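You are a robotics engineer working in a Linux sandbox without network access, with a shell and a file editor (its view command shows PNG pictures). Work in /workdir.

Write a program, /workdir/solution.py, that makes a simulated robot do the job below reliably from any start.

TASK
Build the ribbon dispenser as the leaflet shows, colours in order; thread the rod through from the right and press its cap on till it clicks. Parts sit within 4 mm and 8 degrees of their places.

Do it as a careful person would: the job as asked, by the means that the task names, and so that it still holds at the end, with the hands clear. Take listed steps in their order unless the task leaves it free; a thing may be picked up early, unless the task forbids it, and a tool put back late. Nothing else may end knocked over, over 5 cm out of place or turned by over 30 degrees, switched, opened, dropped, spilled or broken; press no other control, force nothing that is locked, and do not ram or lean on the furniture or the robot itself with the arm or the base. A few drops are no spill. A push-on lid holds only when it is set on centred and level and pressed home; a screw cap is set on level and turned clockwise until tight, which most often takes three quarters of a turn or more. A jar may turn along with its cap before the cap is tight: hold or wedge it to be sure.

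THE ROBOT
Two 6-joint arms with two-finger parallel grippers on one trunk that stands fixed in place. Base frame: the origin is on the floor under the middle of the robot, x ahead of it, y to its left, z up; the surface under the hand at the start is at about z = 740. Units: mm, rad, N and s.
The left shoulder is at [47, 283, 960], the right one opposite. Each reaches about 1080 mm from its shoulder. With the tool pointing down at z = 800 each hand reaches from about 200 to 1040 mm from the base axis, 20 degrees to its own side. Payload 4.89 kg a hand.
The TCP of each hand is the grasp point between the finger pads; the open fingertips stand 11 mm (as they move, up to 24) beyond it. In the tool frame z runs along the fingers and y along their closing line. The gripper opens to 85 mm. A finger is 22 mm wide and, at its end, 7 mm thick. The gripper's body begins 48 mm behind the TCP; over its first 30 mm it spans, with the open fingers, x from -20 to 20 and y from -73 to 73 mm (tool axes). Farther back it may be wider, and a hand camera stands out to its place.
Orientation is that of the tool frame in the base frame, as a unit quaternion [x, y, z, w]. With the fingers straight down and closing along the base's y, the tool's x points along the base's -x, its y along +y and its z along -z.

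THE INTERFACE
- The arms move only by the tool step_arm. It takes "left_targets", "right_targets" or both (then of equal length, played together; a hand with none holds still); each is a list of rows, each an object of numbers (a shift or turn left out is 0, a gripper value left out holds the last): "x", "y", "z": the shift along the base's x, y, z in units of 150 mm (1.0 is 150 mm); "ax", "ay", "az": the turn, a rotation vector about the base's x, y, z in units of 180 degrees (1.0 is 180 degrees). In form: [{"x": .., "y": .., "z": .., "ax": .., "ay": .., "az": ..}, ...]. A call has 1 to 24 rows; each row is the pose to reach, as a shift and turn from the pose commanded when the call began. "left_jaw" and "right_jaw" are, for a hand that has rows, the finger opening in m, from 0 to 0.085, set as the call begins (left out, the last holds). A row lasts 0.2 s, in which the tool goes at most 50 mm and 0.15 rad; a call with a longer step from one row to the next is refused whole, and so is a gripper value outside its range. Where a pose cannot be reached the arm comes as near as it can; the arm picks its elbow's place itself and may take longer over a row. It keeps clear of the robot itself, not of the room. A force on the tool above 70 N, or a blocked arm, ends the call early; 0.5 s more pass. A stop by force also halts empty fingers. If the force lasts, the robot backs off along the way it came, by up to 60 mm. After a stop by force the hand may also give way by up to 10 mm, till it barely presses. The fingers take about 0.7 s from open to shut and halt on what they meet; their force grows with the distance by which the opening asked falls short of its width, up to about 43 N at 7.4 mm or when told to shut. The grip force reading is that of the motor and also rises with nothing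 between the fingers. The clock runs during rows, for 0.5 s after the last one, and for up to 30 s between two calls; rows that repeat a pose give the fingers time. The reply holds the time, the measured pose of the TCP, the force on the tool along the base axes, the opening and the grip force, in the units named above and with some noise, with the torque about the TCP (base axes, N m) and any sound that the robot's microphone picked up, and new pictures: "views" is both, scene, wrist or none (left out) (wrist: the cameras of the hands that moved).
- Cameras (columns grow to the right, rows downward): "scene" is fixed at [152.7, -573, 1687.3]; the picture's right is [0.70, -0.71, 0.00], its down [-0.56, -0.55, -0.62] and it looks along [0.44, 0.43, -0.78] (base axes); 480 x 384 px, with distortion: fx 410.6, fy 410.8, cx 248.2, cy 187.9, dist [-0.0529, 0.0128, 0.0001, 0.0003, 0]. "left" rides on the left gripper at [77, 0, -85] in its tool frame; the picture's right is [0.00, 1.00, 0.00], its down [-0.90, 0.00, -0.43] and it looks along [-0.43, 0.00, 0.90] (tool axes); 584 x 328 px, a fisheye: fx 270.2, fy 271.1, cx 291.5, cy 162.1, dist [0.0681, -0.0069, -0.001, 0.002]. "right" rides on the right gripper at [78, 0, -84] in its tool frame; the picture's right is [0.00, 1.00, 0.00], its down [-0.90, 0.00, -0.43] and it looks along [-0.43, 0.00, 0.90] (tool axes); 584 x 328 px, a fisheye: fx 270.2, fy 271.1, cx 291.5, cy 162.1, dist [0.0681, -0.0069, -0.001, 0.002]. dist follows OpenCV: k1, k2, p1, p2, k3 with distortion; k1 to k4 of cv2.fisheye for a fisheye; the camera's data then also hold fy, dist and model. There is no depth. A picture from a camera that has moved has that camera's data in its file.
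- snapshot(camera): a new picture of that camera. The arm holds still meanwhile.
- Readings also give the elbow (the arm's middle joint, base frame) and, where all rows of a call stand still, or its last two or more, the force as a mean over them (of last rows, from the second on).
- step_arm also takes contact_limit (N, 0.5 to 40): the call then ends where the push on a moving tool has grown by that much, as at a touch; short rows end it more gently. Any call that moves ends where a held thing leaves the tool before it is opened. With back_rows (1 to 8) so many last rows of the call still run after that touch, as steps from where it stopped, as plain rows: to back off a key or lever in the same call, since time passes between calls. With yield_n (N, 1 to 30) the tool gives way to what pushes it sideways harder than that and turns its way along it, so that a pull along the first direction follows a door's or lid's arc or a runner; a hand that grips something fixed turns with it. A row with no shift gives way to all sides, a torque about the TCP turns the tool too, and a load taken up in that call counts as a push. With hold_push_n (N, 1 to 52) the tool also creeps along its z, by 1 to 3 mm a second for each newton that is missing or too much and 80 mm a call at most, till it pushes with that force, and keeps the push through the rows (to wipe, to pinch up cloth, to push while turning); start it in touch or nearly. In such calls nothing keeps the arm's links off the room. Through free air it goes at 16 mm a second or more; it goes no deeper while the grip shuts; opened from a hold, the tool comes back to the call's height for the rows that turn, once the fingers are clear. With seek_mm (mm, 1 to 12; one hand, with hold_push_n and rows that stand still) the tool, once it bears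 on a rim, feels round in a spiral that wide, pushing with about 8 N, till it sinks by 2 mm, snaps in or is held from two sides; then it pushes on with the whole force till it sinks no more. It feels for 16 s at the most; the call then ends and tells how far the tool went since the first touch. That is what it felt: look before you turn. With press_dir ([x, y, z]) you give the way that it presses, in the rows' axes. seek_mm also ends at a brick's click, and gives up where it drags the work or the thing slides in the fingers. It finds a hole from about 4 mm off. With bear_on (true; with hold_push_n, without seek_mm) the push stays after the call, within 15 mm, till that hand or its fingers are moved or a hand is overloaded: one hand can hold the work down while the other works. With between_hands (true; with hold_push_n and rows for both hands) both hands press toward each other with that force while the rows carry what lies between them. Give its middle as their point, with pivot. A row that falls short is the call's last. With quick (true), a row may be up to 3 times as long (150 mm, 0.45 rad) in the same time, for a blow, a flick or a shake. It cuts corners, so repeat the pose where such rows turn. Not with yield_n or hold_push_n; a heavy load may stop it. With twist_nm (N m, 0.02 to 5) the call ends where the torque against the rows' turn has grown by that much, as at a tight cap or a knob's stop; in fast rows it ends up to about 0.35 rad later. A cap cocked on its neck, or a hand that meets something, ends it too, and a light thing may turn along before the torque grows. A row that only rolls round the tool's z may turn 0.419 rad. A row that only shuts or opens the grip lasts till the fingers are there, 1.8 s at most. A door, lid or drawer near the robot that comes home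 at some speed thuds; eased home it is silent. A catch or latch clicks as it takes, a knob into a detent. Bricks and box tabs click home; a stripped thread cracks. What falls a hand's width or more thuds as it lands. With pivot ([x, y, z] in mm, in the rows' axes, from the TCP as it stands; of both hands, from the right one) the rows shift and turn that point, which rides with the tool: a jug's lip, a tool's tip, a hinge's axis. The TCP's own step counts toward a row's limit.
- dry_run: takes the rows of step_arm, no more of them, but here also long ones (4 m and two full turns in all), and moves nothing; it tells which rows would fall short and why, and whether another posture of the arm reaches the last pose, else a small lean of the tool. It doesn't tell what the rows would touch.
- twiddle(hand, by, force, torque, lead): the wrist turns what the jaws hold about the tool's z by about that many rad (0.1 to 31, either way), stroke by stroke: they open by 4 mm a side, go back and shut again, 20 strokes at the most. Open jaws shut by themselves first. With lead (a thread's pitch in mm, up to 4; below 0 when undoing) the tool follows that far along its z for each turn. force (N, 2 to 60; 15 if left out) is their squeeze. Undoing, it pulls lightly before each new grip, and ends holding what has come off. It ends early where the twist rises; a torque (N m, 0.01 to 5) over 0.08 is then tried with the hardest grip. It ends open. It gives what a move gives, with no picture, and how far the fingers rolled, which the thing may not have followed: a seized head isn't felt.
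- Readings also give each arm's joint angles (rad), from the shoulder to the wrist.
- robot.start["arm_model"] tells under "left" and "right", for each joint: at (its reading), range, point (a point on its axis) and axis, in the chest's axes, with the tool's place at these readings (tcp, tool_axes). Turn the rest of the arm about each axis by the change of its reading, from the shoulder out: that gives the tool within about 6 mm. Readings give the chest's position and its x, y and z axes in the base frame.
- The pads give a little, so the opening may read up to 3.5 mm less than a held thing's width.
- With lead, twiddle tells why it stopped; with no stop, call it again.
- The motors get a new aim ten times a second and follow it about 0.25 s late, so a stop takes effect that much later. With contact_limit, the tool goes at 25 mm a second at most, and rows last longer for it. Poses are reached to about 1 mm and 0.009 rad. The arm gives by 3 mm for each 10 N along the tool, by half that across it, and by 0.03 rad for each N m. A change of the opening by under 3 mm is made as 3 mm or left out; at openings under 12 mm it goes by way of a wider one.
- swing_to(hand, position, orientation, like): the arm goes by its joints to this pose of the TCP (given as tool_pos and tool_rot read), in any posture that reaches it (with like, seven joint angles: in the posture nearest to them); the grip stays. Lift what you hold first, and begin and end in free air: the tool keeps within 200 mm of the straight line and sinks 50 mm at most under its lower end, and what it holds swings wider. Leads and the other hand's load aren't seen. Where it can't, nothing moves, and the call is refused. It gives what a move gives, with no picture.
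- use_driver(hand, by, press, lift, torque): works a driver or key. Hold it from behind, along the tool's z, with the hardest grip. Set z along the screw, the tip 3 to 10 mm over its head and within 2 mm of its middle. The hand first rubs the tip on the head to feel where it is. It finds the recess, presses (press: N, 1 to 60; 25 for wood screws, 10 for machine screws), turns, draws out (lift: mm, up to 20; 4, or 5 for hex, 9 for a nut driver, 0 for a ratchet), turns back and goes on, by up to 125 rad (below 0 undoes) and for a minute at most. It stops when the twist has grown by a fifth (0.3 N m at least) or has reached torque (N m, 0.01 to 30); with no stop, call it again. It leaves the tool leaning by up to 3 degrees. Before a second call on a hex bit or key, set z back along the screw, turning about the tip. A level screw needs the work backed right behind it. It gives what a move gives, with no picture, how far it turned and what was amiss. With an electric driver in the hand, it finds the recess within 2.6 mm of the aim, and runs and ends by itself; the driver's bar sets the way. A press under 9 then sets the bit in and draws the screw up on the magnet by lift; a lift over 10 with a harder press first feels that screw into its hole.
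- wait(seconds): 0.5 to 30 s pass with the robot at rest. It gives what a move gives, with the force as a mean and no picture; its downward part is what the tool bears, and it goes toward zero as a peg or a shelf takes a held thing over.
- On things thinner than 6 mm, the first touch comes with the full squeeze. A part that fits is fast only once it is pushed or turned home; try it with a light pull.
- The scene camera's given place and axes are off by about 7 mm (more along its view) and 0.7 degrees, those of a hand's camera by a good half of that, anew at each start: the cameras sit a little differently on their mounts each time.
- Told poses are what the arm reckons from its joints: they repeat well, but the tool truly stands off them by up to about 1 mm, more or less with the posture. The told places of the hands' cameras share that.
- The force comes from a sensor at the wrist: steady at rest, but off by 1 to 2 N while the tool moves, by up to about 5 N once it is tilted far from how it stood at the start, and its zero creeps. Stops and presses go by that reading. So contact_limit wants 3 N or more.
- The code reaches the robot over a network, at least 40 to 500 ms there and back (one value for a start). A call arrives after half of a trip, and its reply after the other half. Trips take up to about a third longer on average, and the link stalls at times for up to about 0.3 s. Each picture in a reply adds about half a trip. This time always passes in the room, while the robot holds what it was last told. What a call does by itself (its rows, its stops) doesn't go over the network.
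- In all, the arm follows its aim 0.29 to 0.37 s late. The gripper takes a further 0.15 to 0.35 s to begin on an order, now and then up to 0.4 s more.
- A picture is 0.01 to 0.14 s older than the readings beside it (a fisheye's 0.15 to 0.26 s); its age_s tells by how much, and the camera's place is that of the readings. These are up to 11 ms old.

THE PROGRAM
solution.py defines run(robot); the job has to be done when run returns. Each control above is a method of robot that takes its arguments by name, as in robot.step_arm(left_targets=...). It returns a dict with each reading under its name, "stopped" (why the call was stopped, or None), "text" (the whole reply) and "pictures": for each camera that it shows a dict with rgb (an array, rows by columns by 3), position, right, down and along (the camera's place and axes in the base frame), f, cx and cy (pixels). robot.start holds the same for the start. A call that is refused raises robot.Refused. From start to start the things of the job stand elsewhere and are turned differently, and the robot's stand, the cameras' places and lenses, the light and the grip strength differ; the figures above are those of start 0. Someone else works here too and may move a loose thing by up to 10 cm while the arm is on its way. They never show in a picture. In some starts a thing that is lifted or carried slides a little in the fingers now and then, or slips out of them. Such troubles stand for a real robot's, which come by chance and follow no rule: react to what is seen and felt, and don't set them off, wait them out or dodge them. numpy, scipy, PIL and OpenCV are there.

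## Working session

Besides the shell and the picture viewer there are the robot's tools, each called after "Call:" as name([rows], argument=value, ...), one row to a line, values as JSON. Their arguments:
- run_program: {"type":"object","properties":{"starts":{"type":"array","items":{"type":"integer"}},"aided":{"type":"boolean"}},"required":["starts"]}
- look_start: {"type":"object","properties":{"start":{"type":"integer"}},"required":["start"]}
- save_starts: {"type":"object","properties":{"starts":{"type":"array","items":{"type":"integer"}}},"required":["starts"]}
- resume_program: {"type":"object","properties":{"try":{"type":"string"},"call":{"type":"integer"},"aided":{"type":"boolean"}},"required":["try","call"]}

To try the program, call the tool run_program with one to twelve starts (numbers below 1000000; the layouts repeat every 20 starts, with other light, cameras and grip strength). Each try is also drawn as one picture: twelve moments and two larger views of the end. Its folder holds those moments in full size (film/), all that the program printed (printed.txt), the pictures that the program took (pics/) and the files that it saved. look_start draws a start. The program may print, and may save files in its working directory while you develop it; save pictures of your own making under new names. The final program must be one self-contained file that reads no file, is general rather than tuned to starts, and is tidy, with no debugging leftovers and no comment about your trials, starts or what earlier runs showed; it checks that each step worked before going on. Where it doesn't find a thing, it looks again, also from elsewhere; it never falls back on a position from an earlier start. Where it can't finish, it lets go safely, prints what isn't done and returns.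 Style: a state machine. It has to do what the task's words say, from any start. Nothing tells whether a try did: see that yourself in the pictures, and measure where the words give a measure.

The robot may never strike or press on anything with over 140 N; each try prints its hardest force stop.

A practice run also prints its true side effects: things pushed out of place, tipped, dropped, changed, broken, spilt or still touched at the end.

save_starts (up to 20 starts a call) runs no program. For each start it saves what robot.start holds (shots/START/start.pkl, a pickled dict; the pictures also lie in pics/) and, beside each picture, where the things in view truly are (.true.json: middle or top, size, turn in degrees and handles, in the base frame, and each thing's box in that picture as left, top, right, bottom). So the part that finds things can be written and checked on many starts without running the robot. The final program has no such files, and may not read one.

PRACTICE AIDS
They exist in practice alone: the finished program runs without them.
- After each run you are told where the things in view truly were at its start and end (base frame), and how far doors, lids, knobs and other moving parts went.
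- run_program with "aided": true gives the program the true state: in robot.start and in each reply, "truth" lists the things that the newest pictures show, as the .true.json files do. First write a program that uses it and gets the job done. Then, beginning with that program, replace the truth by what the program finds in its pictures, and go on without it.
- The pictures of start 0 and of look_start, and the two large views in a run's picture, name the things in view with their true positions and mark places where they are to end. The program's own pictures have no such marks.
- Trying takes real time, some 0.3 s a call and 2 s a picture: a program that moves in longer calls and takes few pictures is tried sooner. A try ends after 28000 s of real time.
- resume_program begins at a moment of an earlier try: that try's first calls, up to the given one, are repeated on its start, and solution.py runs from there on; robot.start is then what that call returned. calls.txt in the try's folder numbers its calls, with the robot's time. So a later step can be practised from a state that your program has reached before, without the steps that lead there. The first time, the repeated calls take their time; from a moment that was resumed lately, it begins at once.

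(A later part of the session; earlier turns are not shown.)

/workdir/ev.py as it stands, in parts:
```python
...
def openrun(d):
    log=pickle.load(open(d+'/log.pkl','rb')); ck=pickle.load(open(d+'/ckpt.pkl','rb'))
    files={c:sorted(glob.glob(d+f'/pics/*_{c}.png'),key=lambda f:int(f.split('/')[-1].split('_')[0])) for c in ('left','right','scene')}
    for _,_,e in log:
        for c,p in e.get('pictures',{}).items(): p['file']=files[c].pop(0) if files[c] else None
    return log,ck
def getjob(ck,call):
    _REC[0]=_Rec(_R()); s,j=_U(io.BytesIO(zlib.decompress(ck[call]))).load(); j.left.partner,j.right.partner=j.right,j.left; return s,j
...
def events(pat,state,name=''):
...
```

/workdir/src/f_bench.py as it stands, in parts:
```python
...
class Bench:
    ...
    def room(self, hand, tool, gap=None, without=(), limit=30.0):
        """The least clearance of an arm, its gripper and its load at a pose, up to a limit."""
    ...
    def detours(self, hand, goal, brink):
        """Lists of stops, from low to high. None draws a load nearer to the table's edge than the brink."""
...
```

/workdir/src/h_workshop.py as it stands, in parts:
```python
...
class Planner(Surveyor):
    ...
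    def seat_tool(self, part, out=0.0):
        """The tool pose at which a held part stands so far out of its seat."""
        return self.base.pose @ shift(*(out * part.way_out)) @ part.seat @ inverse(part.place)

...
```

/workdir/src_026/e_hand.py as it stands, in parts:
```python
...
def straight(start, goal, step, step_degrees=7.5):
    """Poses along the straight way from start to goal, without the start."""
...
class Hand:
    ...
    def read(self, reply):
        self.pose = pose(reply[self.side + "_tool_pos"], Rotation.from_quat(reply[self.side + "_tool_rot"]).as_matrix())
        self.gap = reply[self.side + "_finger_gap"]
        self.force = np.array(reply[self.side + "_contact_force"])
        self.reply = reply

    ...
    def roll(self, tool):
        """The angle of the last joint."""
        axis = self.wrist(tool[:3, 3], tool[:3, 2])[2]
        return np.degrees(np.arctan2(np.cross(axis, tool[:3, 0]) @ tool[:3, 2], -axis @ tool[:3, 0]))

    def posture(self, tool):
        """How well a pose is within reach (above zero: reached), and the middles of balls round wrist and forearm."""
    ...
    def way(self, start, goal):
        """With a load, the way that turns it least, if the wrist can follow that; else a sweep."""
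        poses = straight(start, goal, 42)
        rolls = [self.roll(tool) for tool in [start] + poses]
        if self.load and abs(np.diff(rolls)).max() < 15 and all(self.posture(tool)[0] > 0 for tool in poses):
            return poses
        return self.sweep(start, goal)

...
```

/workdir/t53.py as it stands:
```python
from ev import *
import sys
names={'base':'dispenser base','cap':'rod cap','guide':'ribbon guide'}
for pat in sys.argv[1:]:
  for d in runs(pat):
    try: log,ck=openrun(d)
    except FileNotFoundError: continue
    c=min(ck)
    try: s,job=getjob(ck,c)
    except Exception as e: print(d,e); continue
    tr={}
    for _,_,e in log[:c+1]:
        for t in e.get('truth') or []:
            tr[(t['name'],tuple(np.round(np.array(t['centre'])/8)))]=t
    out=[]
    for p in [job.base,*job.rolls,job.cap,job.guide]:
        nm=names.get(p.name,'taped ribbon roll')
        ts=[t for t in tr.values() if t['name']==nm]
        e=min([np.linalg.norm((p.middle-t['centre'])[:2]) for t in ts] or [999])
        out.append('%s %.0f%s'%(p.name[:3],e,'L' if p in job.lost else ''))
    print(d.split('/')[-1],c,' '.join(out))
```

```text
                                                                                                                                                                                                                                                                                                                                                                                                                                                                                                                                                                                                                                                                                                                                                                                                                                                                                                                                                                                                                                                                                                                                                                                                                                                                                         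                                                                                                                                                                                                                                                                                                                                                                                                                                                                                                                                                                                                                                                                                                                                                                                                                                                                                                                                                                                                                                                                                                                                                                                                                                                         .

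start 68: the program ran to its end; ended at 645 s after 234 calls; force stops 0; side effects: none; picture: runs/027_start68/film.png
truly, at the start (base frame, mm): dispenser base middle [622.0, 7.0, 758.0], turned -90.0 degrees; end plate middle [594.0, 418.0, 776.0], turned -85.0 degrees; end plate middle [599.0, 357.0, 776.0], turned -85.0 degrees; plywood divider middle [673.0, 426.0, 773.0], turned -85.0 degrees; plywood divider middle [678.0, 372.0, 773.0], turned -85.0 degrees; plywood divider middle [683.0, 318.0, 773.0], turned -85.0 degrees; plywood divider middle [688.0, 264.0, 773.0], turned -85.0 degrees; taped ribbon roll middle [584.0, -399.0, 759.0], turned 84.0 degrees; taped ribbon roll middle [598.0, -201.0, 766.0], turned 49.0 degrees; taped ribbon roll middle [472.0, -36.0, 752.0], turned 8.0 degrees; taped ribbon roll middle [589.0, -301.0, 766.0], turned -102.0 degrees; taped ribbon roll middle [412.0, -219.0, 752.0], turned -80.0 degrees; headed rod middle [513.0, -241.0, 768.0], turned -106.0 degrees; ribbon guide middle [486.0, 147.0, 761.0], turned -99.0 degrees; rod cap middle [583.0, 314.0, 764.0], turned -10.0 degrees; ribbon board middle [613.0, -260.0, 755.0], turned -102.0 degrees
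truly, at the end (base frame, mm): dispenser base middle [622.0, 7.0, 758.0], turned -90.0 degrees; end plate middle [630.0, 89.0, 784.0], turned -90.0 degrees; end plate middle [630.0, -76.0, 784.0], turned -90.0 degrees; plywood divider middle [673.0, 425.0, 773.0], turned -85.0 degrees; plywood divider middle [678.0, 372.0, 773.0], turned -85.0 degrees; plywood divider middle [831.0, 370.0, 769.0], turned 90.0 degrees; plywood divider middle [630.0, 54.0, 781.0], turned -90.0 degrees; taped ribbon roll middle [584.0, -399.0, 759.0], turned 84.0 degrees; taped ribbon roll middle [598.0, -201.0, 766.0], turned 49.0 degrees; taped ribbon roll middle [472.0, -36.0, 752.0], turned 8.0 degrees; taped ribbon roll middle [589.0, -301.0, 766.0], turned -102.0 degrees; taped ribbon roll middle [412.0, -219.0, 752.0], turned -80.0 degrees; headed rod middle [513.0, -241.0, 768.0], turned -106.0 degrees; ribbon guide middle [486.0, 146.0, 761.0], turned -99.0 degrees; rod cap middle [583.0, 314.0, 764.0], turned -10.0 degrees; satin petal box middle [460.0, -655.0, 755.0], turned -91.0 degrees
uide
END calls 234 real 854 cpu 108 clock 645.2
                                                                                                                                                                                                                                                                                                                                                                                                                                                                                                                                                                                                                                                                                                                                                                                                                                                                                                                                                                                                                                                                                                                                                                                                                                                                                                 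                                                                                                                                                                                                                                                                                                                                                                                                                                                                                                                                                                                                                                                                                                                                                                                                                                                                                                                                                                                                                                                                                                                                                                                                                                                 .

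start 69: the program ran to its end; ended at 1605 s after 543 calls; force stops 0; side effects: none; picture: runs/027_start69/film.png
truly, at the start (base frame, mm): dispenser base middle [712.0, 95.0, 758.0], turned -157.0 degrees; end plate middle [751.0, 459.0, 776.0], turned -94.0 degrees; end plate middle [747.0, 398.0, 776.0], turned -94.0 degrees; plywood divider middle [831.0, 453.0, 773.0], turned -94.0 degrees; plywood divider middle [827.0, 400.0, 773.0], turned -94.0 degrees; plywood divider middle [824.0, 346.0, 773.0], turned -94.0 degrees; plywood divider middle [821.0, 292.0, 773.0], turned -94.0 degrees; taped ribbon roll middle [714.0, -378.0, 752.0], turned -139.0 degrees; taped ribbon roll middle [708.0, -147.0, 766.0], turned -90.0 degrees; taped ribbon roll middle [811.0, -232.0, 766.0], turned -42.0 degrees; taped ribbon roll middle [690.0, -239.0, 766.0], turned -62.0 degrees; taped ribbon roll middle [849.0, -376.0, 752.0], turned 148.0 degrees; headed rod middle [621.0, -195.0, 768.0], turned -92.0 degrees; ribbon guide middle [563.0, 283.0, 753.0], turned 94.0 degrees; rod cap middle [715.0, 360.0, 764.0], turned 47.0 degrees; ribbon board middle [723.0, -192.0, 755.0], turned -90.0 degrees
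truly, at the end (base frame, mm): dispenser base middle [693.0, 91.0, 758.0], turned -90.0 degrees; end plate middle [702.0, 174.0, 784.0], turned -90.0 degrees; end plate middle [701.0, 9.0, 784.0], turned -90.0 degrees; plywood divider middle [701.0, 43.0, 781.0], turned -90.0 degrees; plywood divider middle [701.0, 75.0, 781.0], turned -90.0 degrees; taped ribbon roll middle [701.0, 155.0, 790.0], turned 0.0 degrees; taped ribbon roll middle [701.0, 124.0, 790.0], turned 179.0 degrees; taped ribbon roll middle [701.0, 91.0, 790.0], turned 0.0 degrees; taped ribbon roll middle [701.0, 59.0, 790.0], turned 0.0 degrees; taped ribbon roll middle [701.0, 29.0, 790.0], turned 0.0 degrees; headed rod middle [702.0, 89.0, 789.0], turned -159.0 degrees; ribbon guide middle [651.0, 92.0, 775.0], turned 90.0 degrees; rod cap middle [702.0, 188.0, 789.0], turned 180.0 degrees; satin petal box middle [610.0, -605.0, 755.0], turned -91.0 degrees; hair clip box middle [710.0, -605.0, 756.0], turned -90.0 degrees; divider board middle [741.0, 377.0, 747.0], turned -94.0 degrees
t.
END calls 543 real 2171 cpu 415 clock 1605.2
                                                                                                                                                                                                                                                                                                                                                                                                                                                                                                                                                                                                                                                                                                                                                                                                                                                                                                                                                                                                                                                                                                                                                                                                                                                                                                                    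                                                                                                                                                                                                                                                                                                                                                                                                                                                                                                                                                                                                                                                                                                                                                                                                                                                                                                                                                                                                                                                                                                                                                                                                                              .

start 70: the program ran to its end; ended at 2030 s after 565 calls; force stops 0; side effects: none; picture: runs/027_start70/film.png
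truly, at the start (base frame, mm): dispenser base middle [764.0, -17.0, 758.0], turned -141.0 degrees; end plate middle [842.0, 336.0, 776.0], turned -101.0 degrees; end plate middle [831.0, 276.0, 776.0], turned -101.0 degrees; plywood divider middle [921.0, 321.0, 773.0], turned -101.0 degrees; plywood divider middle [911.0, 268.0, 773.0], turned -101.0 degrees; plywood divider middle [901.0, 215.0, 773.0], turned -101.0 degrees; plywood divider middle [891.0, 162.0, 773.0], turned -101.0 degrees; taped ribbon roll middle [852.0, -492.0, 752.0], turned -70.0 degrees; taped ribbon roll middle [748.0, -255.0, 766.0], turned 89.0 degrees; taped ribbon roll middle [881.0, -361.0, 766.0], turned 111.0 degrees; taped ribbon roll middle [758.0, -368.0, 766.0], turned -158.0 degrees; taped ribbon roll middle [890.0, -228.0, 766.0], turned 175.0 degrees; headed rod middle [676.0, -323.0, 768.0], turned -86.0 degrees; ribbon guide middle [963.0, 162.0, 753.0], turned -111.0 degrees; rod cap middle [770.0, 238.0, 764.0], turned 106.0 degrees; divider board middle [822.0, 257.0, 747.0], turned -101.0 degrees
truly, at the end (base frame, mm): dispenser base middle [681.0, -10.0, 758.0], turned -90.0 degrees; end plate middle [689.0, 72.0, 784.0], turned -90.0 degrees; end plate middle [689.0, -92.0, 784.0], turned -90.0 degrees; taped ribbon roll middle [689.0, 54.0, 790.0], turned 180.0 degrees; taped ribbon roll middle [689.0, 22.0, 790.0], turned -180.0 degrees; taped ribbon roll middle [688.0, -9.0, 790.0], turned 0.0 degrees; taped ribbon roll middle [688.0, -41.0, 790.0], turned 0.0 degrees; taped ribbon roll middle [690.0, -73.0, 790.0], turned 0.0 degrees; headed rod middle [689.0, -13.0, 789.0], turned -180.0 degrees; ribbon guide middle [688.0, 16.0, 831.0], turned -93.0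 degrees; satin petal box middle [660.0, -705.0, 755.0], turned -91.0 degrees; ribbon board middle [778.0, -315.0, 755.0], turned -87.0 degrees
e
END calls 565 real 3384 cpu 1414 clock 2029.8
                                                                                                                                                                                                                                                                                                                                                                                                                                                                                                                                                                                                                                                                                                                                                                                                                                                                                                                                                                                                                                                                                                                                                                                                                                                                                                                                                                                                                                                                                                                                                                                                                                                                                                                                                                                                                                                                                                                                                                                                                                                                                                                                                                                                                                                                                                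                                                                                                                                                                                                                                                  .

start 72: the program ran to its end; ended at 1224 s after 498 calls; force stops 0; side effects: none; picture: runs/027_start72/film.png
truly, at the start (base frame, mm): dispenser base middle [629.0, -96.0, 758.0], turned -76.0 degrees; end plate middle [606.0, 245.0, 776.0], turned -89.0 degrees; end plate middle [607.0, 184.0, 776.0], turned -89.0 degrees; plywood divider middle [686.0, 245.0, 773.0], turned -89.0 degrees; plywood divider middle [687.0, 191.0, 773.0], turned -89.0 degrees; plywood divider middle [687.0, 137.0, 773.0], turned -89.0 degrees; plywood divider middle [688.0, 83.0, 773.0], turned -89.0 degrees; taped ribbon roll middle [413.0, -467.0, 752.0], turned -138.0 degrees; taped ribbon roll middle [550.0, -350.0, 766.0], turned -32.0 degrees; taped ribbon roll middle [659.0, -583.0, 752.0], turned -61.0 degrees; taped ribbon roll middle [627.0, -457.0, 766.0], turned -52.0 degrees; taped ribbon roll middle [640.0, -265.0, 760.0], turned 98.0 degrees; headed rod middle [478.0, -405.0, 768.0], turned -93.0 degrees; ribbon guide middle [431.0, 160.0, 748.0], turned -101.0 degrees; rod cap middle [550.0, 196.0, 764.0], turned -126.0 degrees; ribbon board middle [580.0, -404.0, 755.0], turned -90.0 degrees
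truly, at the end (base frame, mm): dispenser base middle [572.0, -80.0, 758.0], turned -90.0 degrees; end plate middle [580.0, 2.0, 784.0], turned -90.0 degrees; end plate middle [580.0, -162.0, 784.0], turned -90.0 degrees; plywood divider middle [580.0, -128.0, 781.0], turned -90.0 degrees; plywood divider middle [580.0, -96.0, 781.0], turned -90.0 degrees; plywood divider middle [580.0, -31.0, 781.0], turned -90.0 degrees; taped ribbon roll middle [580.0, -15.0, 790.0], turned 0.0 degrees; taped ribbon roll middle [579.0, -47.0, 790.0], turned 0.0 degrees; taped ribbon roll middle [580.0, -79.0, 790.0], turned -180.0 degrees; taped ribbon roll middle [579.0, -111.0, 790.0], turned -180.0 degrees; taped ribbon roll middle [579.0, -143.0, 790.0], turned -180.0 degrees; headed rod middle [580.0, -83.0, 789.0], turned -168.0 degrees; ribbon guide middle [530.0, -79.0, 775.0], turned -90.0 degrees; rod cap middle [580.0, 16.0, 789.0], turned 0.0 degrees; ribbon board middle [580.0, -404.0, 755.0], turned -90.0 degrees; satin petal box middle [460.0, -805.0, 755.0], turned -91.0 degrees
t.
END calls 498 real 1559 cpu 135 clock 1223.7
                                                                                                                                                                                                                                                                                                                                                                                                                                                                                                                                                                                                                                                                                                                                                                                                                                                                                                                                                                                                                                                                                                                                                                                                                                                                                                  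                                                                                                                                                                                                                                                                                                                                                                                                                                                                                                                                                                                                                                                                                                                                                                                                                                                                                                                                                                                                                                                                                                                                                                                                                                                .

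start 75: the program ran to its end; ended at 1367 s after 518 calls; force stops 0; side effects: none; picture: runs/027_start75/film.png
truly, at the start (base frame, mm): dispenser base middle [555.0, -75.0, 758.0], turned 103.0 degrees; end plate middle [616.0, 306.0, 776.0], turned -82.0 degrees; end plate middle [624.0, 245.0, 776.0], turned -82.0 degrees; plywood divider middle [695.0, 317.0, 773.0], turned -82.0 degrees; plywood divider middle [702.0, 263.0, 773.0], turned -82.0 degrees; plywood divider middle [710.0, 210.0, 773.0], turned -82.0 degrees; plywood divider middle [717.0, 156.0, 773.0], turned -82.0 degrees; taped ribbon roll middle [735.0, -502.0, 764.0], turned -150.0 degrees; taped ribbon roll middle [598.0, -332.0, 766.0], turned -92.0 degrees; taped ribbon roll middle [731.0, -393.0, 766.0], turned 19.0 degrees; taped ribbon roll middle [579.0, -421.0, 766.0], turned -115.0 degrees; taped ribbon roll middle [728.0, -258.0, 764.0], turned -14.0 degrees; headed rod middle [509.0, -375.0, 768.0], turned -90.0 degrees; ribbon guide middle [625.0, 66.0, 753.0], turned 179.0 degrees; rod cap middle [579.0, 181.0, 764.0], turned 79.0 degrees; ribbon board middle [611.0, -377.0, 755.0], turned -92.0 degrees
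truly, at the end (base frame, mm): dispenser base middle [597.0, -96.0, 758.0], turned -90.0 degrees; end plate middle [605.0, -15.0, 784.0], turned 90.0 degrees; end plate middle [605.0, -178.0, 784.0], turned -90.0 degrees; plywood divider middle [605.0, -144.0, 781.0], turned -90.0 degrees; plywood divider middle [605.0, -112.0, 781.0], turned -90.0 degrees; plywood divider middle [605.0, -80.0, 781.0], turned -90.0 degrees; taped ribbon roll middle [604.0, -32.0, 790.0], turned 180.0 degrees; taped ribbon roll middle [606.0, -64.0, 790.0], turned 0.0 degrees; taped ribbon roll middle [605.0, -96.0, 790.0], turned 180.0 degrees; taped ribbon roll middle [604.0, -128.0, 790.0], turned 0.0 degrees; taped ribbon roll middle [605.0, -159.0, 790.0], turned 180.0 degrees; headed rod middle [605.0, -100.0, 789.0], turned -82.0 degrees; ribbon guide middle [555.0, -96.0, 775.0], turned -90.0 degrees; rod cap middle [605.0, -1.0, 789.0], turned 180.0 degrees; ribbon board middle [611.0, -377.0, 755.0], turned -92.0 degrees; satin petal box middle [460.0, -755.0, 755.0], turned -91.0 degrees
t.
END calls 518 real 1860 cpu 174 clock 1366.9
                                                                                                                                                                                                                                                                                                                                                                                                                                                                                                                                                                                                                                                                                                                                                                                                                                                                                                                                                                                                                                                                                                                                                                                                                                                                                                 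                                                                                                                                                                                                                                                                                                                                                                                                                                                                                                                                                                                                                                                                                                                                                                                                                                                                                                                                                                                                                                                                                                                                                                                                                                                 .
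```

```bash
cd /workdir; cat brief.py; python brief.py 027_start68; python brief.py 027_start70
```

```text
import sys,glob,re
for d in sorted(glob.glob(f'runs/{sys.argv[1]}*'),key=lambda d:(d.split('_')[0],int(re.findall(r'\d+',d)[-1]))):
    L=[l for l in open(d+'/printed.txt').read().split('\n') if l.strip(' .=')]; out=[]; n=0; seen={}
    for l in L:
        m=re.match(r'#(\d+) (\w+)',l)
        if m: n=m[1]
        if re.match(r'[A-Z_]+: |Not |Traceback|\w*Error|     plan',l) and 'injected' not in l or 'left the tool' in l or m and m[2]=='PUSH':
            l=re.sub(r' +',' ',l.strip()).replace('the ','').replace('is not where it was','lost').replace('dropped ','')[:125]; k=re.sub(r'[-\d. ]+','',l)
            seen[k]=seen.get(k,0)+1
            if seen[k]<4 or 'FAULT' in l: out.append(f'{n} {l}')
    print('==',d[5:],L[-1][4:]); print('\n'.join('  '+o for o in out))
== 027_start68 calls 234 real 854 cpu 108 clock 645.2
  95 FAULT: divider carry row 4 of 11 at [671. 244. 883.] base [-238. 49. 143.] up [-0. 0. 1.]
  113 plan: hold 122 left merit -9 up [ 1. 0. -0.] spot [852. 389. 742.]
  130 plan: hold 82 left merit -14 up [ 1. 0. -0.] spot None
  145 LOWER: divider does not go in
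  157 LINE_UP: no clear way for right hand
  163 LINE_UP: no clear way for right hand
  169 LINE_UP: no clear way for right hand
  228 Not done: divider, divider, divider, white roll, green roll, red roll, yellow roll, purple roll, rod, cap, guide
== 027_start70 calls 565 real 3384 cpu 1414 clock 2029.8
  327 FAULT: rod carry row 0 of 3 at [ 675. -323. 811.] base [314. -7. 71.] up [0. 0. 1.]
  397 plan: hold 1 left merit 16 up [0. 0. 1.] spot None
  404 FAULT: guide carry row 9 of 12 at [710. 30. 844.] base [-39. 29. 104.] up [-0. 0. 1.]
  411 SEARCH: guide is nowhere on table
  497 plan: none, up [-0.09 0.99 -0.05] [660. -9. 781.]
  497 #497 PUSH guide
  497 PUSH: no way to take guide
  499 LOCATE: guide lost
  507 SEARCH: guide is nowhere on table
  563 Not done: guide
```

```bash
cd /workdir && sed -n '/^#9[0-9] /,$p' runs/027_start68/printed.txt | grep -v '^     f.* v3' | cut -c1-170 | head -120
```

```text
#93 LIFT divider
#95 CARRY divider
   #98 None ['heard: thud']
FAULT: dropped divider carry row 4 of 11 at [671. 244. 883.] base [-238.   49.  143.] up [-0.  0.  1.]
CARRY: injected slip
#99 RECOVER divider
#101 SEARCH divider
#107 LOCATE divider
#113 TAKE divider
     plan: hold 122 left merit -9 up [ 1.  0. -0.] spot [852. 389. 742.]
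     f73 #115 divider v4 sc 0.74 n411 d[-0.0, 0.3, -0.0] r[0.2, 0.0, -0.0] err [1.1, 0.0, 0.0] tilt 90 dyaw 64.5
#118 LIFT divider
#120 SET_DOWN divider
#124 LOCATE divider
#130 TAKE divider
     plan: hold 82 left merit -14 up [ 1.  0. -0.] spot None
     f76 #133 divider v4 sc 0.77 n397 d[-0.0, 0.2, 0.3] r[0.1, 0.0, -0.0] err [0.1, 0.2, 0.0] tilt 90 dyaw 75.9
#136 LIFT divider
#138 CARRY divider
#140 LINE_UP divider
     f77 #143 base v2 sc 0.69 n508 d[1.2, -2.1, 0.0] r[0.0, 0.0, 0.2] err [-2.0, -2.0, 0.0] tilt 0 dyaw 0.2
     f78 #143 divider v2 sc 0.81 n145 d[1.0, 1.0, -0.9] r[0.2, 0.1, -0.2] err [1.7, -0.7, -0.5] tilt 0 dyaw -0.0
     f79 #143 divider v2 sc 0.81 n144 d[1.0, 1.1, -0.9] r[0.2, 0.1, -0.1] err [1.7, -0.7, -0.5] tilt 0 dyaw 0.0
#145 LOWER divider
     feel short 9.2 F [ 0.6  1.6 -0.7] 
     rub short 8.9 F [-0.2  1.8  1.6] 
     feel short 8.9 F [-0.5  1.3 -0.7] 
     rub short 8.7 F [-0.1  1.7  3.5] 
     feel short 8.7 F [-0.5  2.  -0.4] 
     rub short 8.5 F [0.1 0.8 1.5] 
     feel short 8.6 F [ 0.   0.5 -0.8] 
     feel short 22.8 F [-0.1  1.6 -2.2] 
LOWER: the divider does not go in
#154 RECOVER divider
#156 CARRY divider
#157 LINE_UP divider
     f80 #160 base v2 sc 0.78 n469 d[-0.6, 1.8, 0.0] r[0.0, 0.0, -0.2] err [-0.2, -1.4, 0.0] tilt 0 dyaw 0.0
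     f81 #160 divider v2 sc 0.85 n136 d[-0.5, -2.0, 1.1] r[-0.9, 1.0, 0.8] err [-0.0, -0.9, -0.3] tilt 1 dyaw 0.8
     f82 #160 divider v2 sc 0.85 n136 d[-0.5, -2.1, 1.1] r[-0.9, 1.0, 0.7] err [-0.1, -0.9, -0.3] tilt 1 dyaw 0.7
LINE_UP: no clear way for the right hand
#160 RECOVER divider
#162 CARRY divider
#163 LINE_UP divider
     f83 #166 base v2 sc 0.79 n452 d[-0.2, -0.3, 0.0] r[0.0, 0.0, 0.0] err [-0.6, -1.2, 0.0] tilt 0 dyaw 0.0
     f84 #166 divider v2 sc 0.86 n149 d[0.0, -0.1, 0.3] r[0.1, -0.2, -0.2] err [0.2, -0.8, 0.6] tilt 0 dyaw 0.1
     f85 #166 divider v2 sc 0.86 n149 d[0.0, -0.1, 0.3] r[0.1, -0.2, -0.2] err [0.2, -0.8, 0.6] tilt 0 dyaw 0.1
LINE_UP: no clear way for the right hand
#166 RECOVER divider
#168 CARRY divider
#169 LINE_UP divider
     f86 #172 base v2 sc 0.79 n453 d[0.2, -0.0, 0.0] r[0.0, 0.0, -0.0] err [-0.6, -1.4, 0.0] tilt 0 dyaw 0.0
     f87 #172 divider v2 sc 0.84 n151 d[0.2, -0.1, 0.1] r[-0.0, 0.1, -0.0] err [0.1, -1.0, 0.7] tilt 0 dyaw 0.1
     f88 #172 divider v2 sc 0.84 n151 d[0.2, -0.1, 0.1] r[-0.0, 0.1, -0.1] err [0.1, -1.0, 0.7] tilt 0 dyaw 0.1
LINE_UP: no clear way for the right hand
#172 RECOVER divider
#174 CARRY divider
#175 LINE_UP divider
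     f89 #178 base v2 sc 0.79 n448 d[0.1, 0.0, 0.0] r[0.0, 0.0, -0.0] err [-0.6, -1.4, 0.0] tilt 0 dyaw 0.0
     f90 #178 divider v2 sc 0.84 n149 d[0.1, -0.0, -0.1] r[-0.0, 0.0, 0.0] err [0.1, -1.1, 0.6] tilt 0 dyaw 0.1
     f91 #178 divider v2 sc 0.84 n149 d[0.0, -0.0, -0.1] r[-0.0, 0.0, 0.0] err [0.1, -1.1, 0.6] tilt 0 dyaw 0.1
LINE_UP: no clear way for the right hand
#178 RECOVER divider
#180 CARRY divider
#181 LINE_UP divider
     f92 #184 base v2 sc 0.79 n452 d[-0.1, -0.1, 0.0] r[0.0, 0.0, -0.0] err [-0.6, -1.3, 0.0] tilt 0 dyaw 0.0
     f93 #184 divider v2 sc 0.84 n153 d[-0.1, -0.0, 0.0] r[-0.0, 0.0, -0.1] err [0.0, -1.0, 0.6] tilt 0 dyaw 0.0
     f94 #184 divider v2 sc 0.84 n153 d[-0.1, -0.1, 0.0] r[-0.0, 0.0, -0.1] err [0.0, -1.0, 0.6] tilt 0 dyaw 0.0
LINE_UP: no clear way for the right hand
#184 RECOVER divider
#186 CARRY divider
#187 LINE_UP divider
     f95 #190 base v2 sc 0.78 n445 d[0.1, 0.1, 0.0] r[0.0, 0.0, 0.0] err [-0.6, -1.3, 0.0] tilt 0 dyaw 0.0
     f96 #190 divider v2 sc 0.84 n151 d[0.1, 0.1, 0.1] r[0.1, -0.0, -0.1] err [0.0, -1.1, 0.7] tilt 0 dyaw -0.1
     f97 #190 divider v2 sc 0.84 n152 d[0.1, 0.1, 0.1] r[0.1, -0.0, -0.1] err [0.1, -1.1, 0.7] tilt 0 dyaw -0.1
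LINE_UP: no clear way for the right hand
#190 RECOVER divider
#192 CARRY divider
#193 LINE_UP divider
     f98 #196 base v2 sc 0.79 n453 d[0.0, 0.0, 0.0] r[0.0, 0.0, 0.0] err [-0.6, -1.4, 0.0] tilt 0 dyaw 0.0
     f99 #196 divider v2 sc 0.84 n152 d[0.0, 0.0, -0.0] r[0.1, -0.0, 0.0] err [0.1, -1.1, 0.7] tilt 0 dyaw -0.0
     f100 #196 divider v2 sc 0.84 n152 d[0.0, 0.0, -0.0] r[0.1, -0.0, 0.0] err [0.1, -1.1, 0.7] tilt 0 dyaw -0.0
LINE_UP: no clear way for the right hand
#196 RECOVER divider
#198 CARRY divider
#199 LINE_UP divider
     f101 #202 base v2 sc 0.78 n453 d[-0.0, -0.1, 0.0] r[0.0, 0.0, -0.0] err [-0.7, -1.4, 0.0] tilt 0 dyaw 0.0
     f102 #202 divider v2 sc 0.84 n151 d[-0.0, 0.1, -0.0] r[0.1, 0.0, 0.0] err [0.1, -1.0, 0.7] tilt 0 dyaw -0.0
     f103 #202 divider v2 sc 0.84 n151 d[-0.0, 0.1, -0.0] r[0.1, 0.0, 0.0] err [0.1, -1.0, 0.7] tilt 0 dyaw -0.0
LINE_UP: no clear way for the right hand
#202 RECOVER divider
#204 CARRY divider
#205 LINE_UP divider
     f104 #208 base v2 sc 0.79 n450 d[0.1, -0.0, 0.0] r[0.0, 0.0, -0.0] err [-0.7, -1.5, 0.0] tilt 0 dyaw -0.0
     f105 #208 divider v2 sc 0.82 n151 d[0.1, -0.0, -0.0] r[0.0, 0.0, 0.0] err [0.0, -1.1, 0.7] tilt 0 dyaw 0.0
     f106 #208 divider v2 sc 0.82 n151 d[0.1, -0.0, -0.0] r[0.0, 0.0, 0.0] err [0.0, -1.1, 0.7] tilt 0 dyaw 0.0
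LINE_UP: no clear way for the right hand
#208 RECOVER divider
#210 CARRY divider
#211 LINE_UP divider
     f107 #214 base v2 sc 0.78 n445 d[0.0, 0.2, 0.0] r[0.0, 0.0, 0.1] err [-0.5, -1.5, 0.0] tilt 0 dyaw 0.0
     f108 #214 divider v2 sc 0.83 n148 d[-0.0, -0.0, -0.3] r[-0.2, 0.0, 0.3] err [-0.0, -1.1, 0.6] tilt 0 dyaw 0.2
     f109 #214 divider v2 sc 0.83 n147 d[-0.0, -0.0, -0.3] r[-0.2, 0.0, 0.3] err [-0.0, -1.1, 0.6] tilt 0 dyaw 0.2
LINE_UP: no clear way for the right hand
#214 RECOVER divider
#216 CARRY divider
#217 LINE_UP divider
     f110 #220 base v2 sc 0.79 n464 d[-0.4, 0.1, 0.0] r[0.0, 0.0, -0.0] err [-0.4, -1.1, 0.0] tilt 0 dyaw 0.0
     f111 #220 divider v2 sc 0.85 n149 d[-0.3, 0.2, -0.3] r[0.1, -0.1, -0.2] err [0.2, -0.8, 0.5] tilt 0 dyaw 0.1
     f112 #220 divider v2 sc 0.85 n149 d[-0.3, 0.2, -0.3] r[0.1, -0.1, -0.2] err [0.2, -0.8, 0.5] tilt 0 dyaw 0.1
LINE_UP: no clear way for the right hand
#220 RECOVER divider
#222 CARRY divider
#223 LINE_UP divider
     f113 #226 base v2 sc 0.80 n448 d[0.1, 0.0, 0.0] r[0.0, 0.0, 0.0] err [-0.4, -1.2, -0.0] tilt 0 dyaw 0.0
     f114 #226 divider v2 sc 0.84 n148 d[0.0, 0.0, -0.0] r[0.0, 0.0, -0.0] err [0.2, -0.8, 0.4] tilt 0 dyaw 0.1
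     f115 #226 divider v2 sc 0.84 n148 d[0.0, 0.0, -0.0] r[0.0, 0.0, -0.0] err [0.2, -0.8, 0.4] tilt 0 dyaw 0.1
LINE_UP: no clear way for the right hand
#226 RECOVER divider
#228 GIVE_UP divider
Not done: divider, divider, divider, white roll, green roll, red roll, yellow roll, purple roll, rod, cap, guide
```

```bash
cd /workdir && python brief.py 027 | grep -v FAULT | grep -v 'plan:'; python t53.py 027
```

```text
== 027_start61 calls 539 real 1786 cpu 159 clock 1319.9
  195 TAKE: white roll lost
  226 #229 stopped in row 3 (right hand): held thing left tool; commanded pose is now measured one []
  226 RECOVER: right arm did not get through (stopped in row 3 (right hand): held thing left tool; commanded pose is now measured o
== 027_start62 calls 649 real 2229 cpu 298 clock 1697.1
  125 #126 stopped in row 15 (left hand): held thing left tool; commanded pose is now measured one []
  125 LINE_UP: divider slipped out of fingers
  126 #127 stopped in row 1 (left hand): held thing left tool; commanded pose is now measured one []
  126 RECOVER: divider slipped out of fingers
  142 #142 PUSH divider
  201 #203 stopped in row 2 (left hand): held thing left tool; commanded pose is now measured one []
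  201 LIFT: divider slipped out of fingers
  403 #405 stopped in row 20 (right hand): held thing left tool; commanded pose is now measured one []
  403 CARRY: yellow roll slipped out of fingers
  528 TAKE: cap lost
== 027_start63 calls 489 real 1569 cpu 120 clock 1175.4
  31 TAKE: base lost
== 027_start64 calls 487 real 1682 cpu 183 clock 1205.3
  120 #122 stopped in row 10 (left hand): held thing left tool; commanded pose is now measured one []
  120 CARRY: divider slipped out of fingers
  241 #242 stopped in row 1 (right hand): held thing left tool; commanded pose is now measured one []
  241 CARRY: green roll slipped out of fingers
== 027_start65 calls 474 real 1665 cpu 158 clock 1297.5
== 027_start66 calls 491 real 1555 cpu 148 clock 1155.4
== 027_start67 calls 448 real 1407 cpu 117 clock 1067.1
== 027_start68 calls 234 real 854 cpu 108 clock 645.2
  145 LOWER: divider does not go in
  157 LINE_UP: no clear way for right hand
  163 LINE_UP: no clear way for right hand
  169 LINE_UP: no clear way for right hand
  228 Not done: divider, divider, divider, white roll, green roll, red roll, yellow roll, purple roll, rod, cap, guide
== 027_start69 calls 543 real 2171 cpu 415 clock 1605.2
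  129 #131 stopped in row 2 (left hand): held thing left tool; commanded pose is now measured one []
  129 LIFT: divider slipped out of fingers
  197 #199 stopped in row 2 (left hand): held thing left tool; commanded pose is now measured one []
  197 LIFT: divider slipped out of fingers
== 027_start70 calls 565 real 3384 cpu 1414 clock 2029.8
  411 SEARCH: guide is nowhere on table
  497 #497 PUSH guide
  497 PUSH: no way to take guide
  499 LOCATE: guide lost
  507 SEARCH: guide is nowhere on table
  563 Not done: guide
== 027_start72 calls 498 real 1559 cpu 135 clock 1223.7
== 027_start75 calls 518 real 1860 cpu 174 clock 1366.9
027_start61 25 bas 2 whi 2 gre 2 red 2 yel 2 pur 4 cap 1 gui 2
027_start62 25 bas 1 whi 6 gre 1 red 1 yel 1 pur 144L cap 1 gui 2
027_start63 25 bas 1 whi 5 gre 1 red 0 yel 1 pur 5 cap 1 gui 4
027_start64 25 bas 1 whi 1 gre 1 red 4 yel 2 pur 138L cap 3 gui 2
027_start65 25 bas 1 whi 0 gre 1 red 2 yel 2 pur 1 cap 1 gui 2
027_start66 25 bas 0 whi 1 gre 0 red 1 yel 0 pur 1 cap 1 gui 4
027_start67 25 bas 3 whi 2 gre 2 red 3 yel 2 pur 188L cap 1 gui 3
027_start68 25 bas 2 whi 3 gre 1 red 15 yel 1 pur 1 cap 1 gui 1
027_start69 25 bas 0 whi 0 gre 1 red 1 yel 1 pur 1 cap 1 gui 3
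027_start70 25 bas 3 whi 1 gre 2 red 2 yel 2 pur 3 cap 2 gui 6
027_start72 25 bas 1 whi 1 gre 1 red 1 yel 1 pur 4 cap 0 gui 9
027_start75 25 bas 0 whi 4 gre 1 red 1 yel 1 pur 4 cap 1 gui 2
```

```bash
cd /workdir && cat > t52.py <<'EOF'
from ev import *
import time
log,ck=openrun('/workdir/runs/027_start68')
for call in (140,145,157,162):
    s,job=getjob(ck,call)
    for h in (job.left,job.right): h.read(log[call][2])
    print(call,s, job.part.name)
    for h in (job.left,job.right):
        print('  ',h.side,h.aim[:3,3],h.aim[:3,2],h.aim[:3,0],'roll %.0f ease %.0f room %.1f'%(h.roll(h.aim),h.posture(h.aim)[0],job.room(h,h.aim)),'parked',h.parked)
hand=job.right
print([round(job.room(job.left,t,None,job.things),1) for t in straight(job.left.aim, job.seat_tool(job.part), 30)])
for stops in job.detours(hand,hand.home,120):
    poses = [way for a, b in zip([hand.aim] + stops, stops) for way in hand.way(a, b)]
    print([int(s[2,3]) for s in stops],'ease',int(min(hand.posture(p)[0] for p in poses)),[int(job.room(hand,p,85,limit=14)) for p in poses][:14])
EOF
python t52.py; cat runs/027_start68/calls.txt | sed -n 140,162p | cut -c1-150
```

```text
140 State.LINE_UP divider
   left [630.12   0.49 864.77] [-0.    0.71 -0.71] [ 0.   -0.71 -0.71] roll 137 ease 72 room 30.0 parked False
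   right [ 500.02 -480.02 1039.96] [ 0.  0. -1.] [-1.  0. -0.] roll 24 ease 194 room 30.0 parked True
145 State.LOWER divider
   left [627.2    0.32 814.69] [-0.01  0.71 -0.71] [ 0.   -0.71 -0.71] roll 137 ease 80 room 4.0 parked False
   right [504.59   0.08 916.13] [ 0.85  0.15 -0.5 ] [-0.49 -0.09 -0.87] roll -17 ease 117 room 30.0 parked False
157 State.LINE_UP divider
   left [627.2    0.32 865.69] [-0.01  0.71 -0.71] [ 0.   -0.71 -0.71] roll 137 ease 73 room 30.0 parked False
   right [504.59   0.08 916.13] [ 0.85  0.15 -0.5 ] [-0.49 -0.09 -0.87] roll -17 ease 117 room 30.0 parked False
162 State.NEXT divider
   left [627.2    0.32 865.69] [-0.01  0.71 -0.71] [ 0.   -0.71 -0.71] roll 137 ease 73 room 28.9 parked False
   right [532.05   3.86 947.16] [ 0.7   0.13 -0.71] [-0.7  -0.13 -0.71] roll -20 ease 156 room 27.8 parked False
[np.float64(11.4), np.float64(8.3), np.float64(-4.7)]
[1040] ease 97 [-4, -14, -17, -19, 4, 14, 14, 14, 14, 14, 14, 14]
[947, 1040, 1040] ease 97 [14, -4, -14, -17, -19, 4, 14, 14, 14, 14, 14, 14, 14, 14]
[947, 1001, 1040, 1040] ease 119 [14, -6, -24, -33, -25, -13, 3, 14, 14, 14, 14, 14, 14, 14]
[947, 1001, 1040, 1040] ease 63 [14, 2, -3, 1, 7, 13, 14, 14, 14, 14, 14, 14, 14, 14]
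[947, 1040, 1040] ease 97 [14, -4, -14, -17, -19, 4, 14, 14, 14, 14, 14, 14, 14, 14]
[947, 1001, 1040, 1040] ease 119 [14, -6, -24, -33, -25, -13, 3, 14, 14, 14, 14, 14, 14, 14]
[947, 1001, 1040, 1040] ease 63 [14, 2, -3, 1, 7, 13, 14, 14, 14, 14, 14, 14, 14, 14]
[947, 1040, 1040] ease 97 [14, -4, -14, -17, -19, 4, 14, 14, 14, 14, 14, 14, 14, 14]
[947, 1001, 1040, 1040] ease 119 [14, -6, -24, -33, -25, -13, 3, 14, 14, 14, 14, 14, 14, 14]
[947, 1001, 1040, 1040] ease 63 [14, 2, -3, 1, 7, 13, 14, 14, 14, 14, 14, 14, 14, 14]
[960, 1040, 1040] ease 102 [14, -4, -21, -22, -23, 5, 14, 14, 14, 14, 14, 14, 14, 14]
[960, 1006, 1040, 1040] ease 123 [14, -6, -31, -39, -24, -10, 0, 14, 14, 14, 14, 14, 14, 14]
[960, 1006, 1040, 1040] ease 68 [14, 1, -10, -4, 2, 10, 14, 14, 14, 14, 14, 14, 14, 14]
[1030, 1040, 1040] ease 126 [-4, -6, -24, -27, -26, -14, -6, 13, 14, 14, 14, 14, 14, 14]
[1030, 1035, 1040, 1040] ease 148 [-4, -6, -27, -36, -37, -34, -20, -10, 11, 14, 14, 14, 14, 14]
[1030, 1035, 1040, 1040] ease 92 [-4, -6, -19, -16, -6, 5, 14, 14, 14, 14, 14, 14, 14, 14]
[1110, 1110, 1040] ease 162 [-4, -5, -28, -46, -36, -39, -20, -38, -7, 14, 14, 14, 14, 14]
[1110, 1110, 1110, 1040] ease 162 [-4, -5, -28, -46, -38, -36, -24, -49, -14, 2, 14, 14, 14, 14]
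[1110, 1110, 1110, 1040] ease 151 [-4, -5, -28, -46, -33, -41, -7, -4, 14, 14, 14, 14, 14, 14]
140 410.2 s step_arm
141 416.9 s step_arm
142 418.4 s step_arm
143 420.1 s step_arm
144 422.3 s step_arm
145 426.0 s step_arm
146 429.1 s step_arm
147 434.8 s step_arm
148 436.4 s step_arm
149 442.1 s step_arm
150 443.8 s step_arm
151 449.5 s step_arm
152 451.1 s step_arm
153 453.2 s step_arm
154 454.9 s step_arm
155 456.9 s step_arm
156 459.0 s step_arm
157 460.4 s step_arm
158 461.9 s step_arm
159 463.4 s step_arm
160 465.1 s step_arm
161 469.3 s step_arm
162 471.3 s step_arm
```

View /workdir/runs/027_start68/film.png

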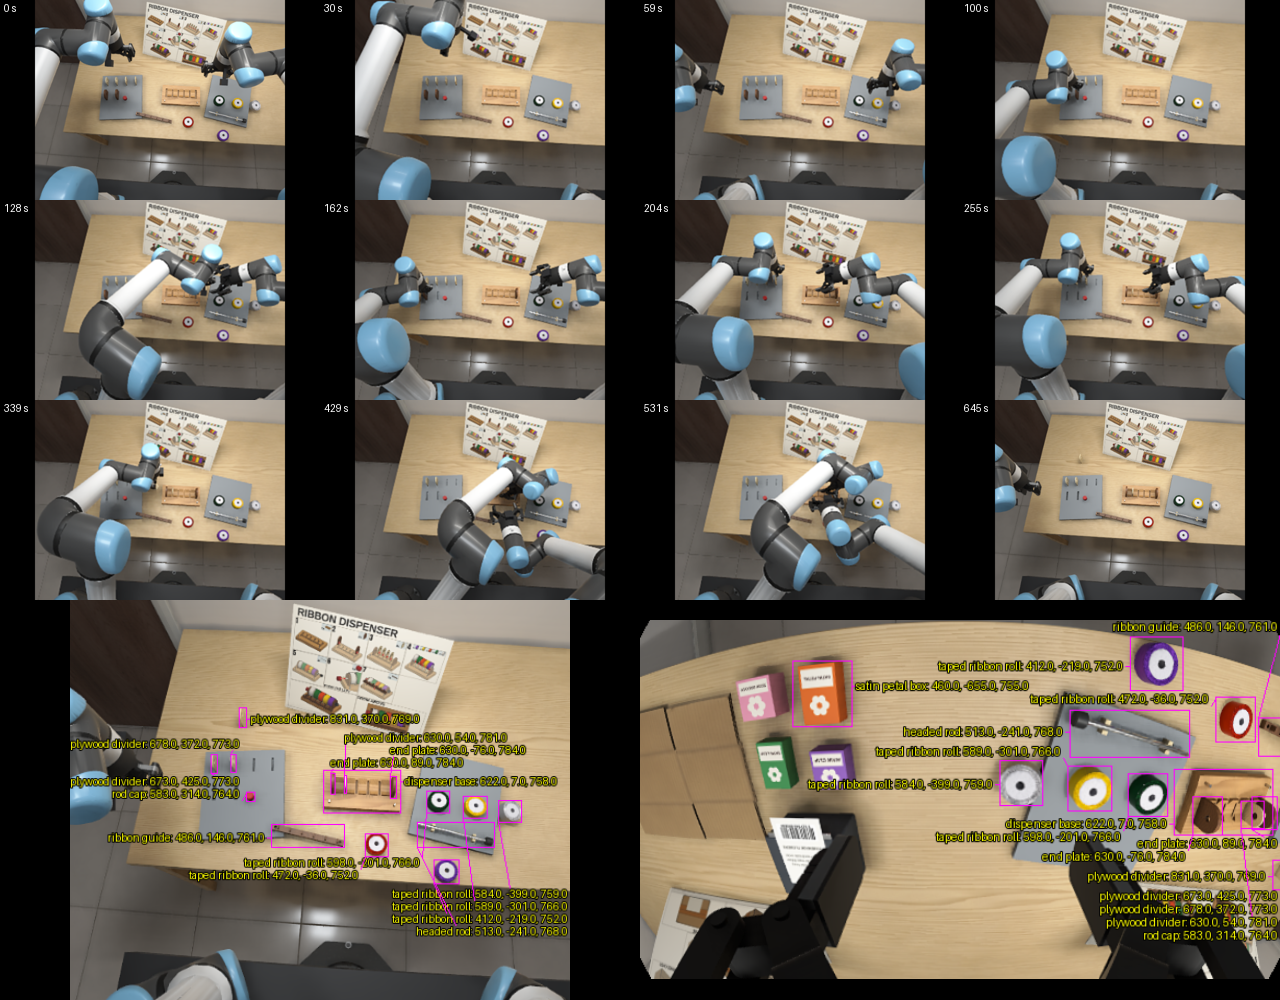

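```bash
cd /workdir && cat t51.py; cat > t57.py <<'EOF'
from ev import *
for run,c,job,views in events('027_start70','SEARCH'):
    print(c,len(views))
    cv2.imwrite('v/a.png',np.hstack([v.rgb[...,::-1].astype(np.uint8) for v in views[:3]]))
    print([t for t in views[0].truth if 'guide' in t['name'] or 'cap' in t['name']])
    break
EOF
python t57.py
```

```text
"""All recorded SEARCH events: replay the places in order with the current code; report first acceptance vs truth."""
from ev import *
import sys,time,os
_settle=Surveyor.settle; LAST=[None]
def settle(self,part,fit): LAST[0]='sc %.2f n%d/%d share %.2f gap %.1f low %.1f'%(fit.score,fit.count,len(part.shape.points),fit.share(part.tone),self.gap_round(part,fit.pose),part.shape.bottom(fit.pose)-740); return _settle(self,part,fit)
Surveyor.settle=settle
for pat in sys.argv[1:]:
    only=None
    if ':' in pat: pat,only=pat.split(':')
    for run,c,job,views in events(pat,'SEARCH'):
        if only and c!=int(only) or not job.lost or len(views)>12 and not only or os.environ.get("P") and not isinstance(job.lost[0],Plate): continue
        part=job.lost[0]; name=ns['_NAMES'][id(part.shape)]
        if part.tone is wood: part.tone=plywood
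        def err(m):
            ts=[t for v in views for t in v.truth if t['name']==name]
            if not ts: return 'no truth'
            t=min(ts,key=lambda t:np.linalg.norm(m-t['centre'])); return '%.1f tilt %d'%(np.linalg.norm(m-t['centre']),t['tilt'])
        LAST[0]='niche'; hints=[]; t0=time.time()
        for k in range(0,len(views)-1,3):
            V=views[k:k+3]; job.look_round=lambda *a: V
            v=V[0]; d=carry(v.pose@turn(X,13),Z)-v.pose[:3,3]; cen=job.ground(part.middle if k==0 else v.pose[:3,3]+d*(745-v.pose[2,3])/d[2])
            try: job.find_part(part,cen,290,160); print(run[4:],c,part.name,'place',k//3,'of',len(views)//3,'err',err(part.middle),'up',part.pose[2,:3].round(2),LAST[0],'%.0fs'%(time.time()-t0),flush=True); break
            except Lost as e: hints+=e.hints
        else:
            h=sorted(hints,key=lambda f:-part.likeness(f))[:3]; print(run[4:],c,part.name,'MISS',[('%.2f'%part.likeness(f),f.count,err(carry(f.pose,part.shape.middle))) for f in h],flush=True)
332 3
[{'name': 'ribbon guide', 'centre': [963.0, 162.0, 753.0], 'size': [196.0, 16.0, 26.0], 'yaw': -111.0, 'tilt': 0, 'foot_top_z': [740.0, 766.0]}, {'name': 'rod cap', 'centre': [770.0, 238.0, 764.0], 'size': [22.0, 22.0, 20.0], 'yaw': 106.0, 'tilt': 0, 'foot_top_z': [754.0, 774.0]}]
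```

View /workdir/v/a.png

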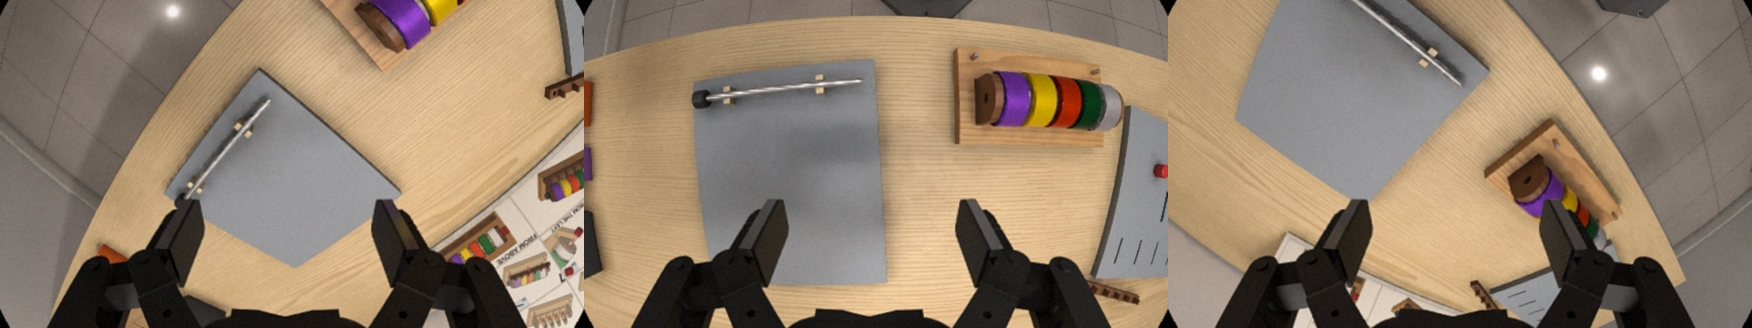

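```bash
cd /workdir && cat > t57.py <<'EOF'
from ev import *
for run,c,job,views in events('027_start70','SEARCH','guide'):
    print(c,len(views))
    cv2.imwrite('v/a.png',np.hstack([v.rgb[...,::-1].astype(np.uint8) for v in views[:3]]))
    print([t for t in views[0].truth if 'guide' in t['name'] or 'cap' in t['name']])
    break
EOF
python t57.py
```

```text
411 27
[{'name': 'ribbon guide', 'centre': [688.0, 16.0, 831.0], 'size': [196.0, 16.0, 26.0], 'yaw': -93.0, 'tilt': 1, 'foot_top_z': [818.0, 845.0]}, {'name': 'rod cap', 'centre': [689.0, 87.0, 789.0], 'size': [22.0, 22.0, 20.0], 'yaw': -180.0, 'tilt': 90, 'foot_top_z': [775.0, 804.0]}]
```

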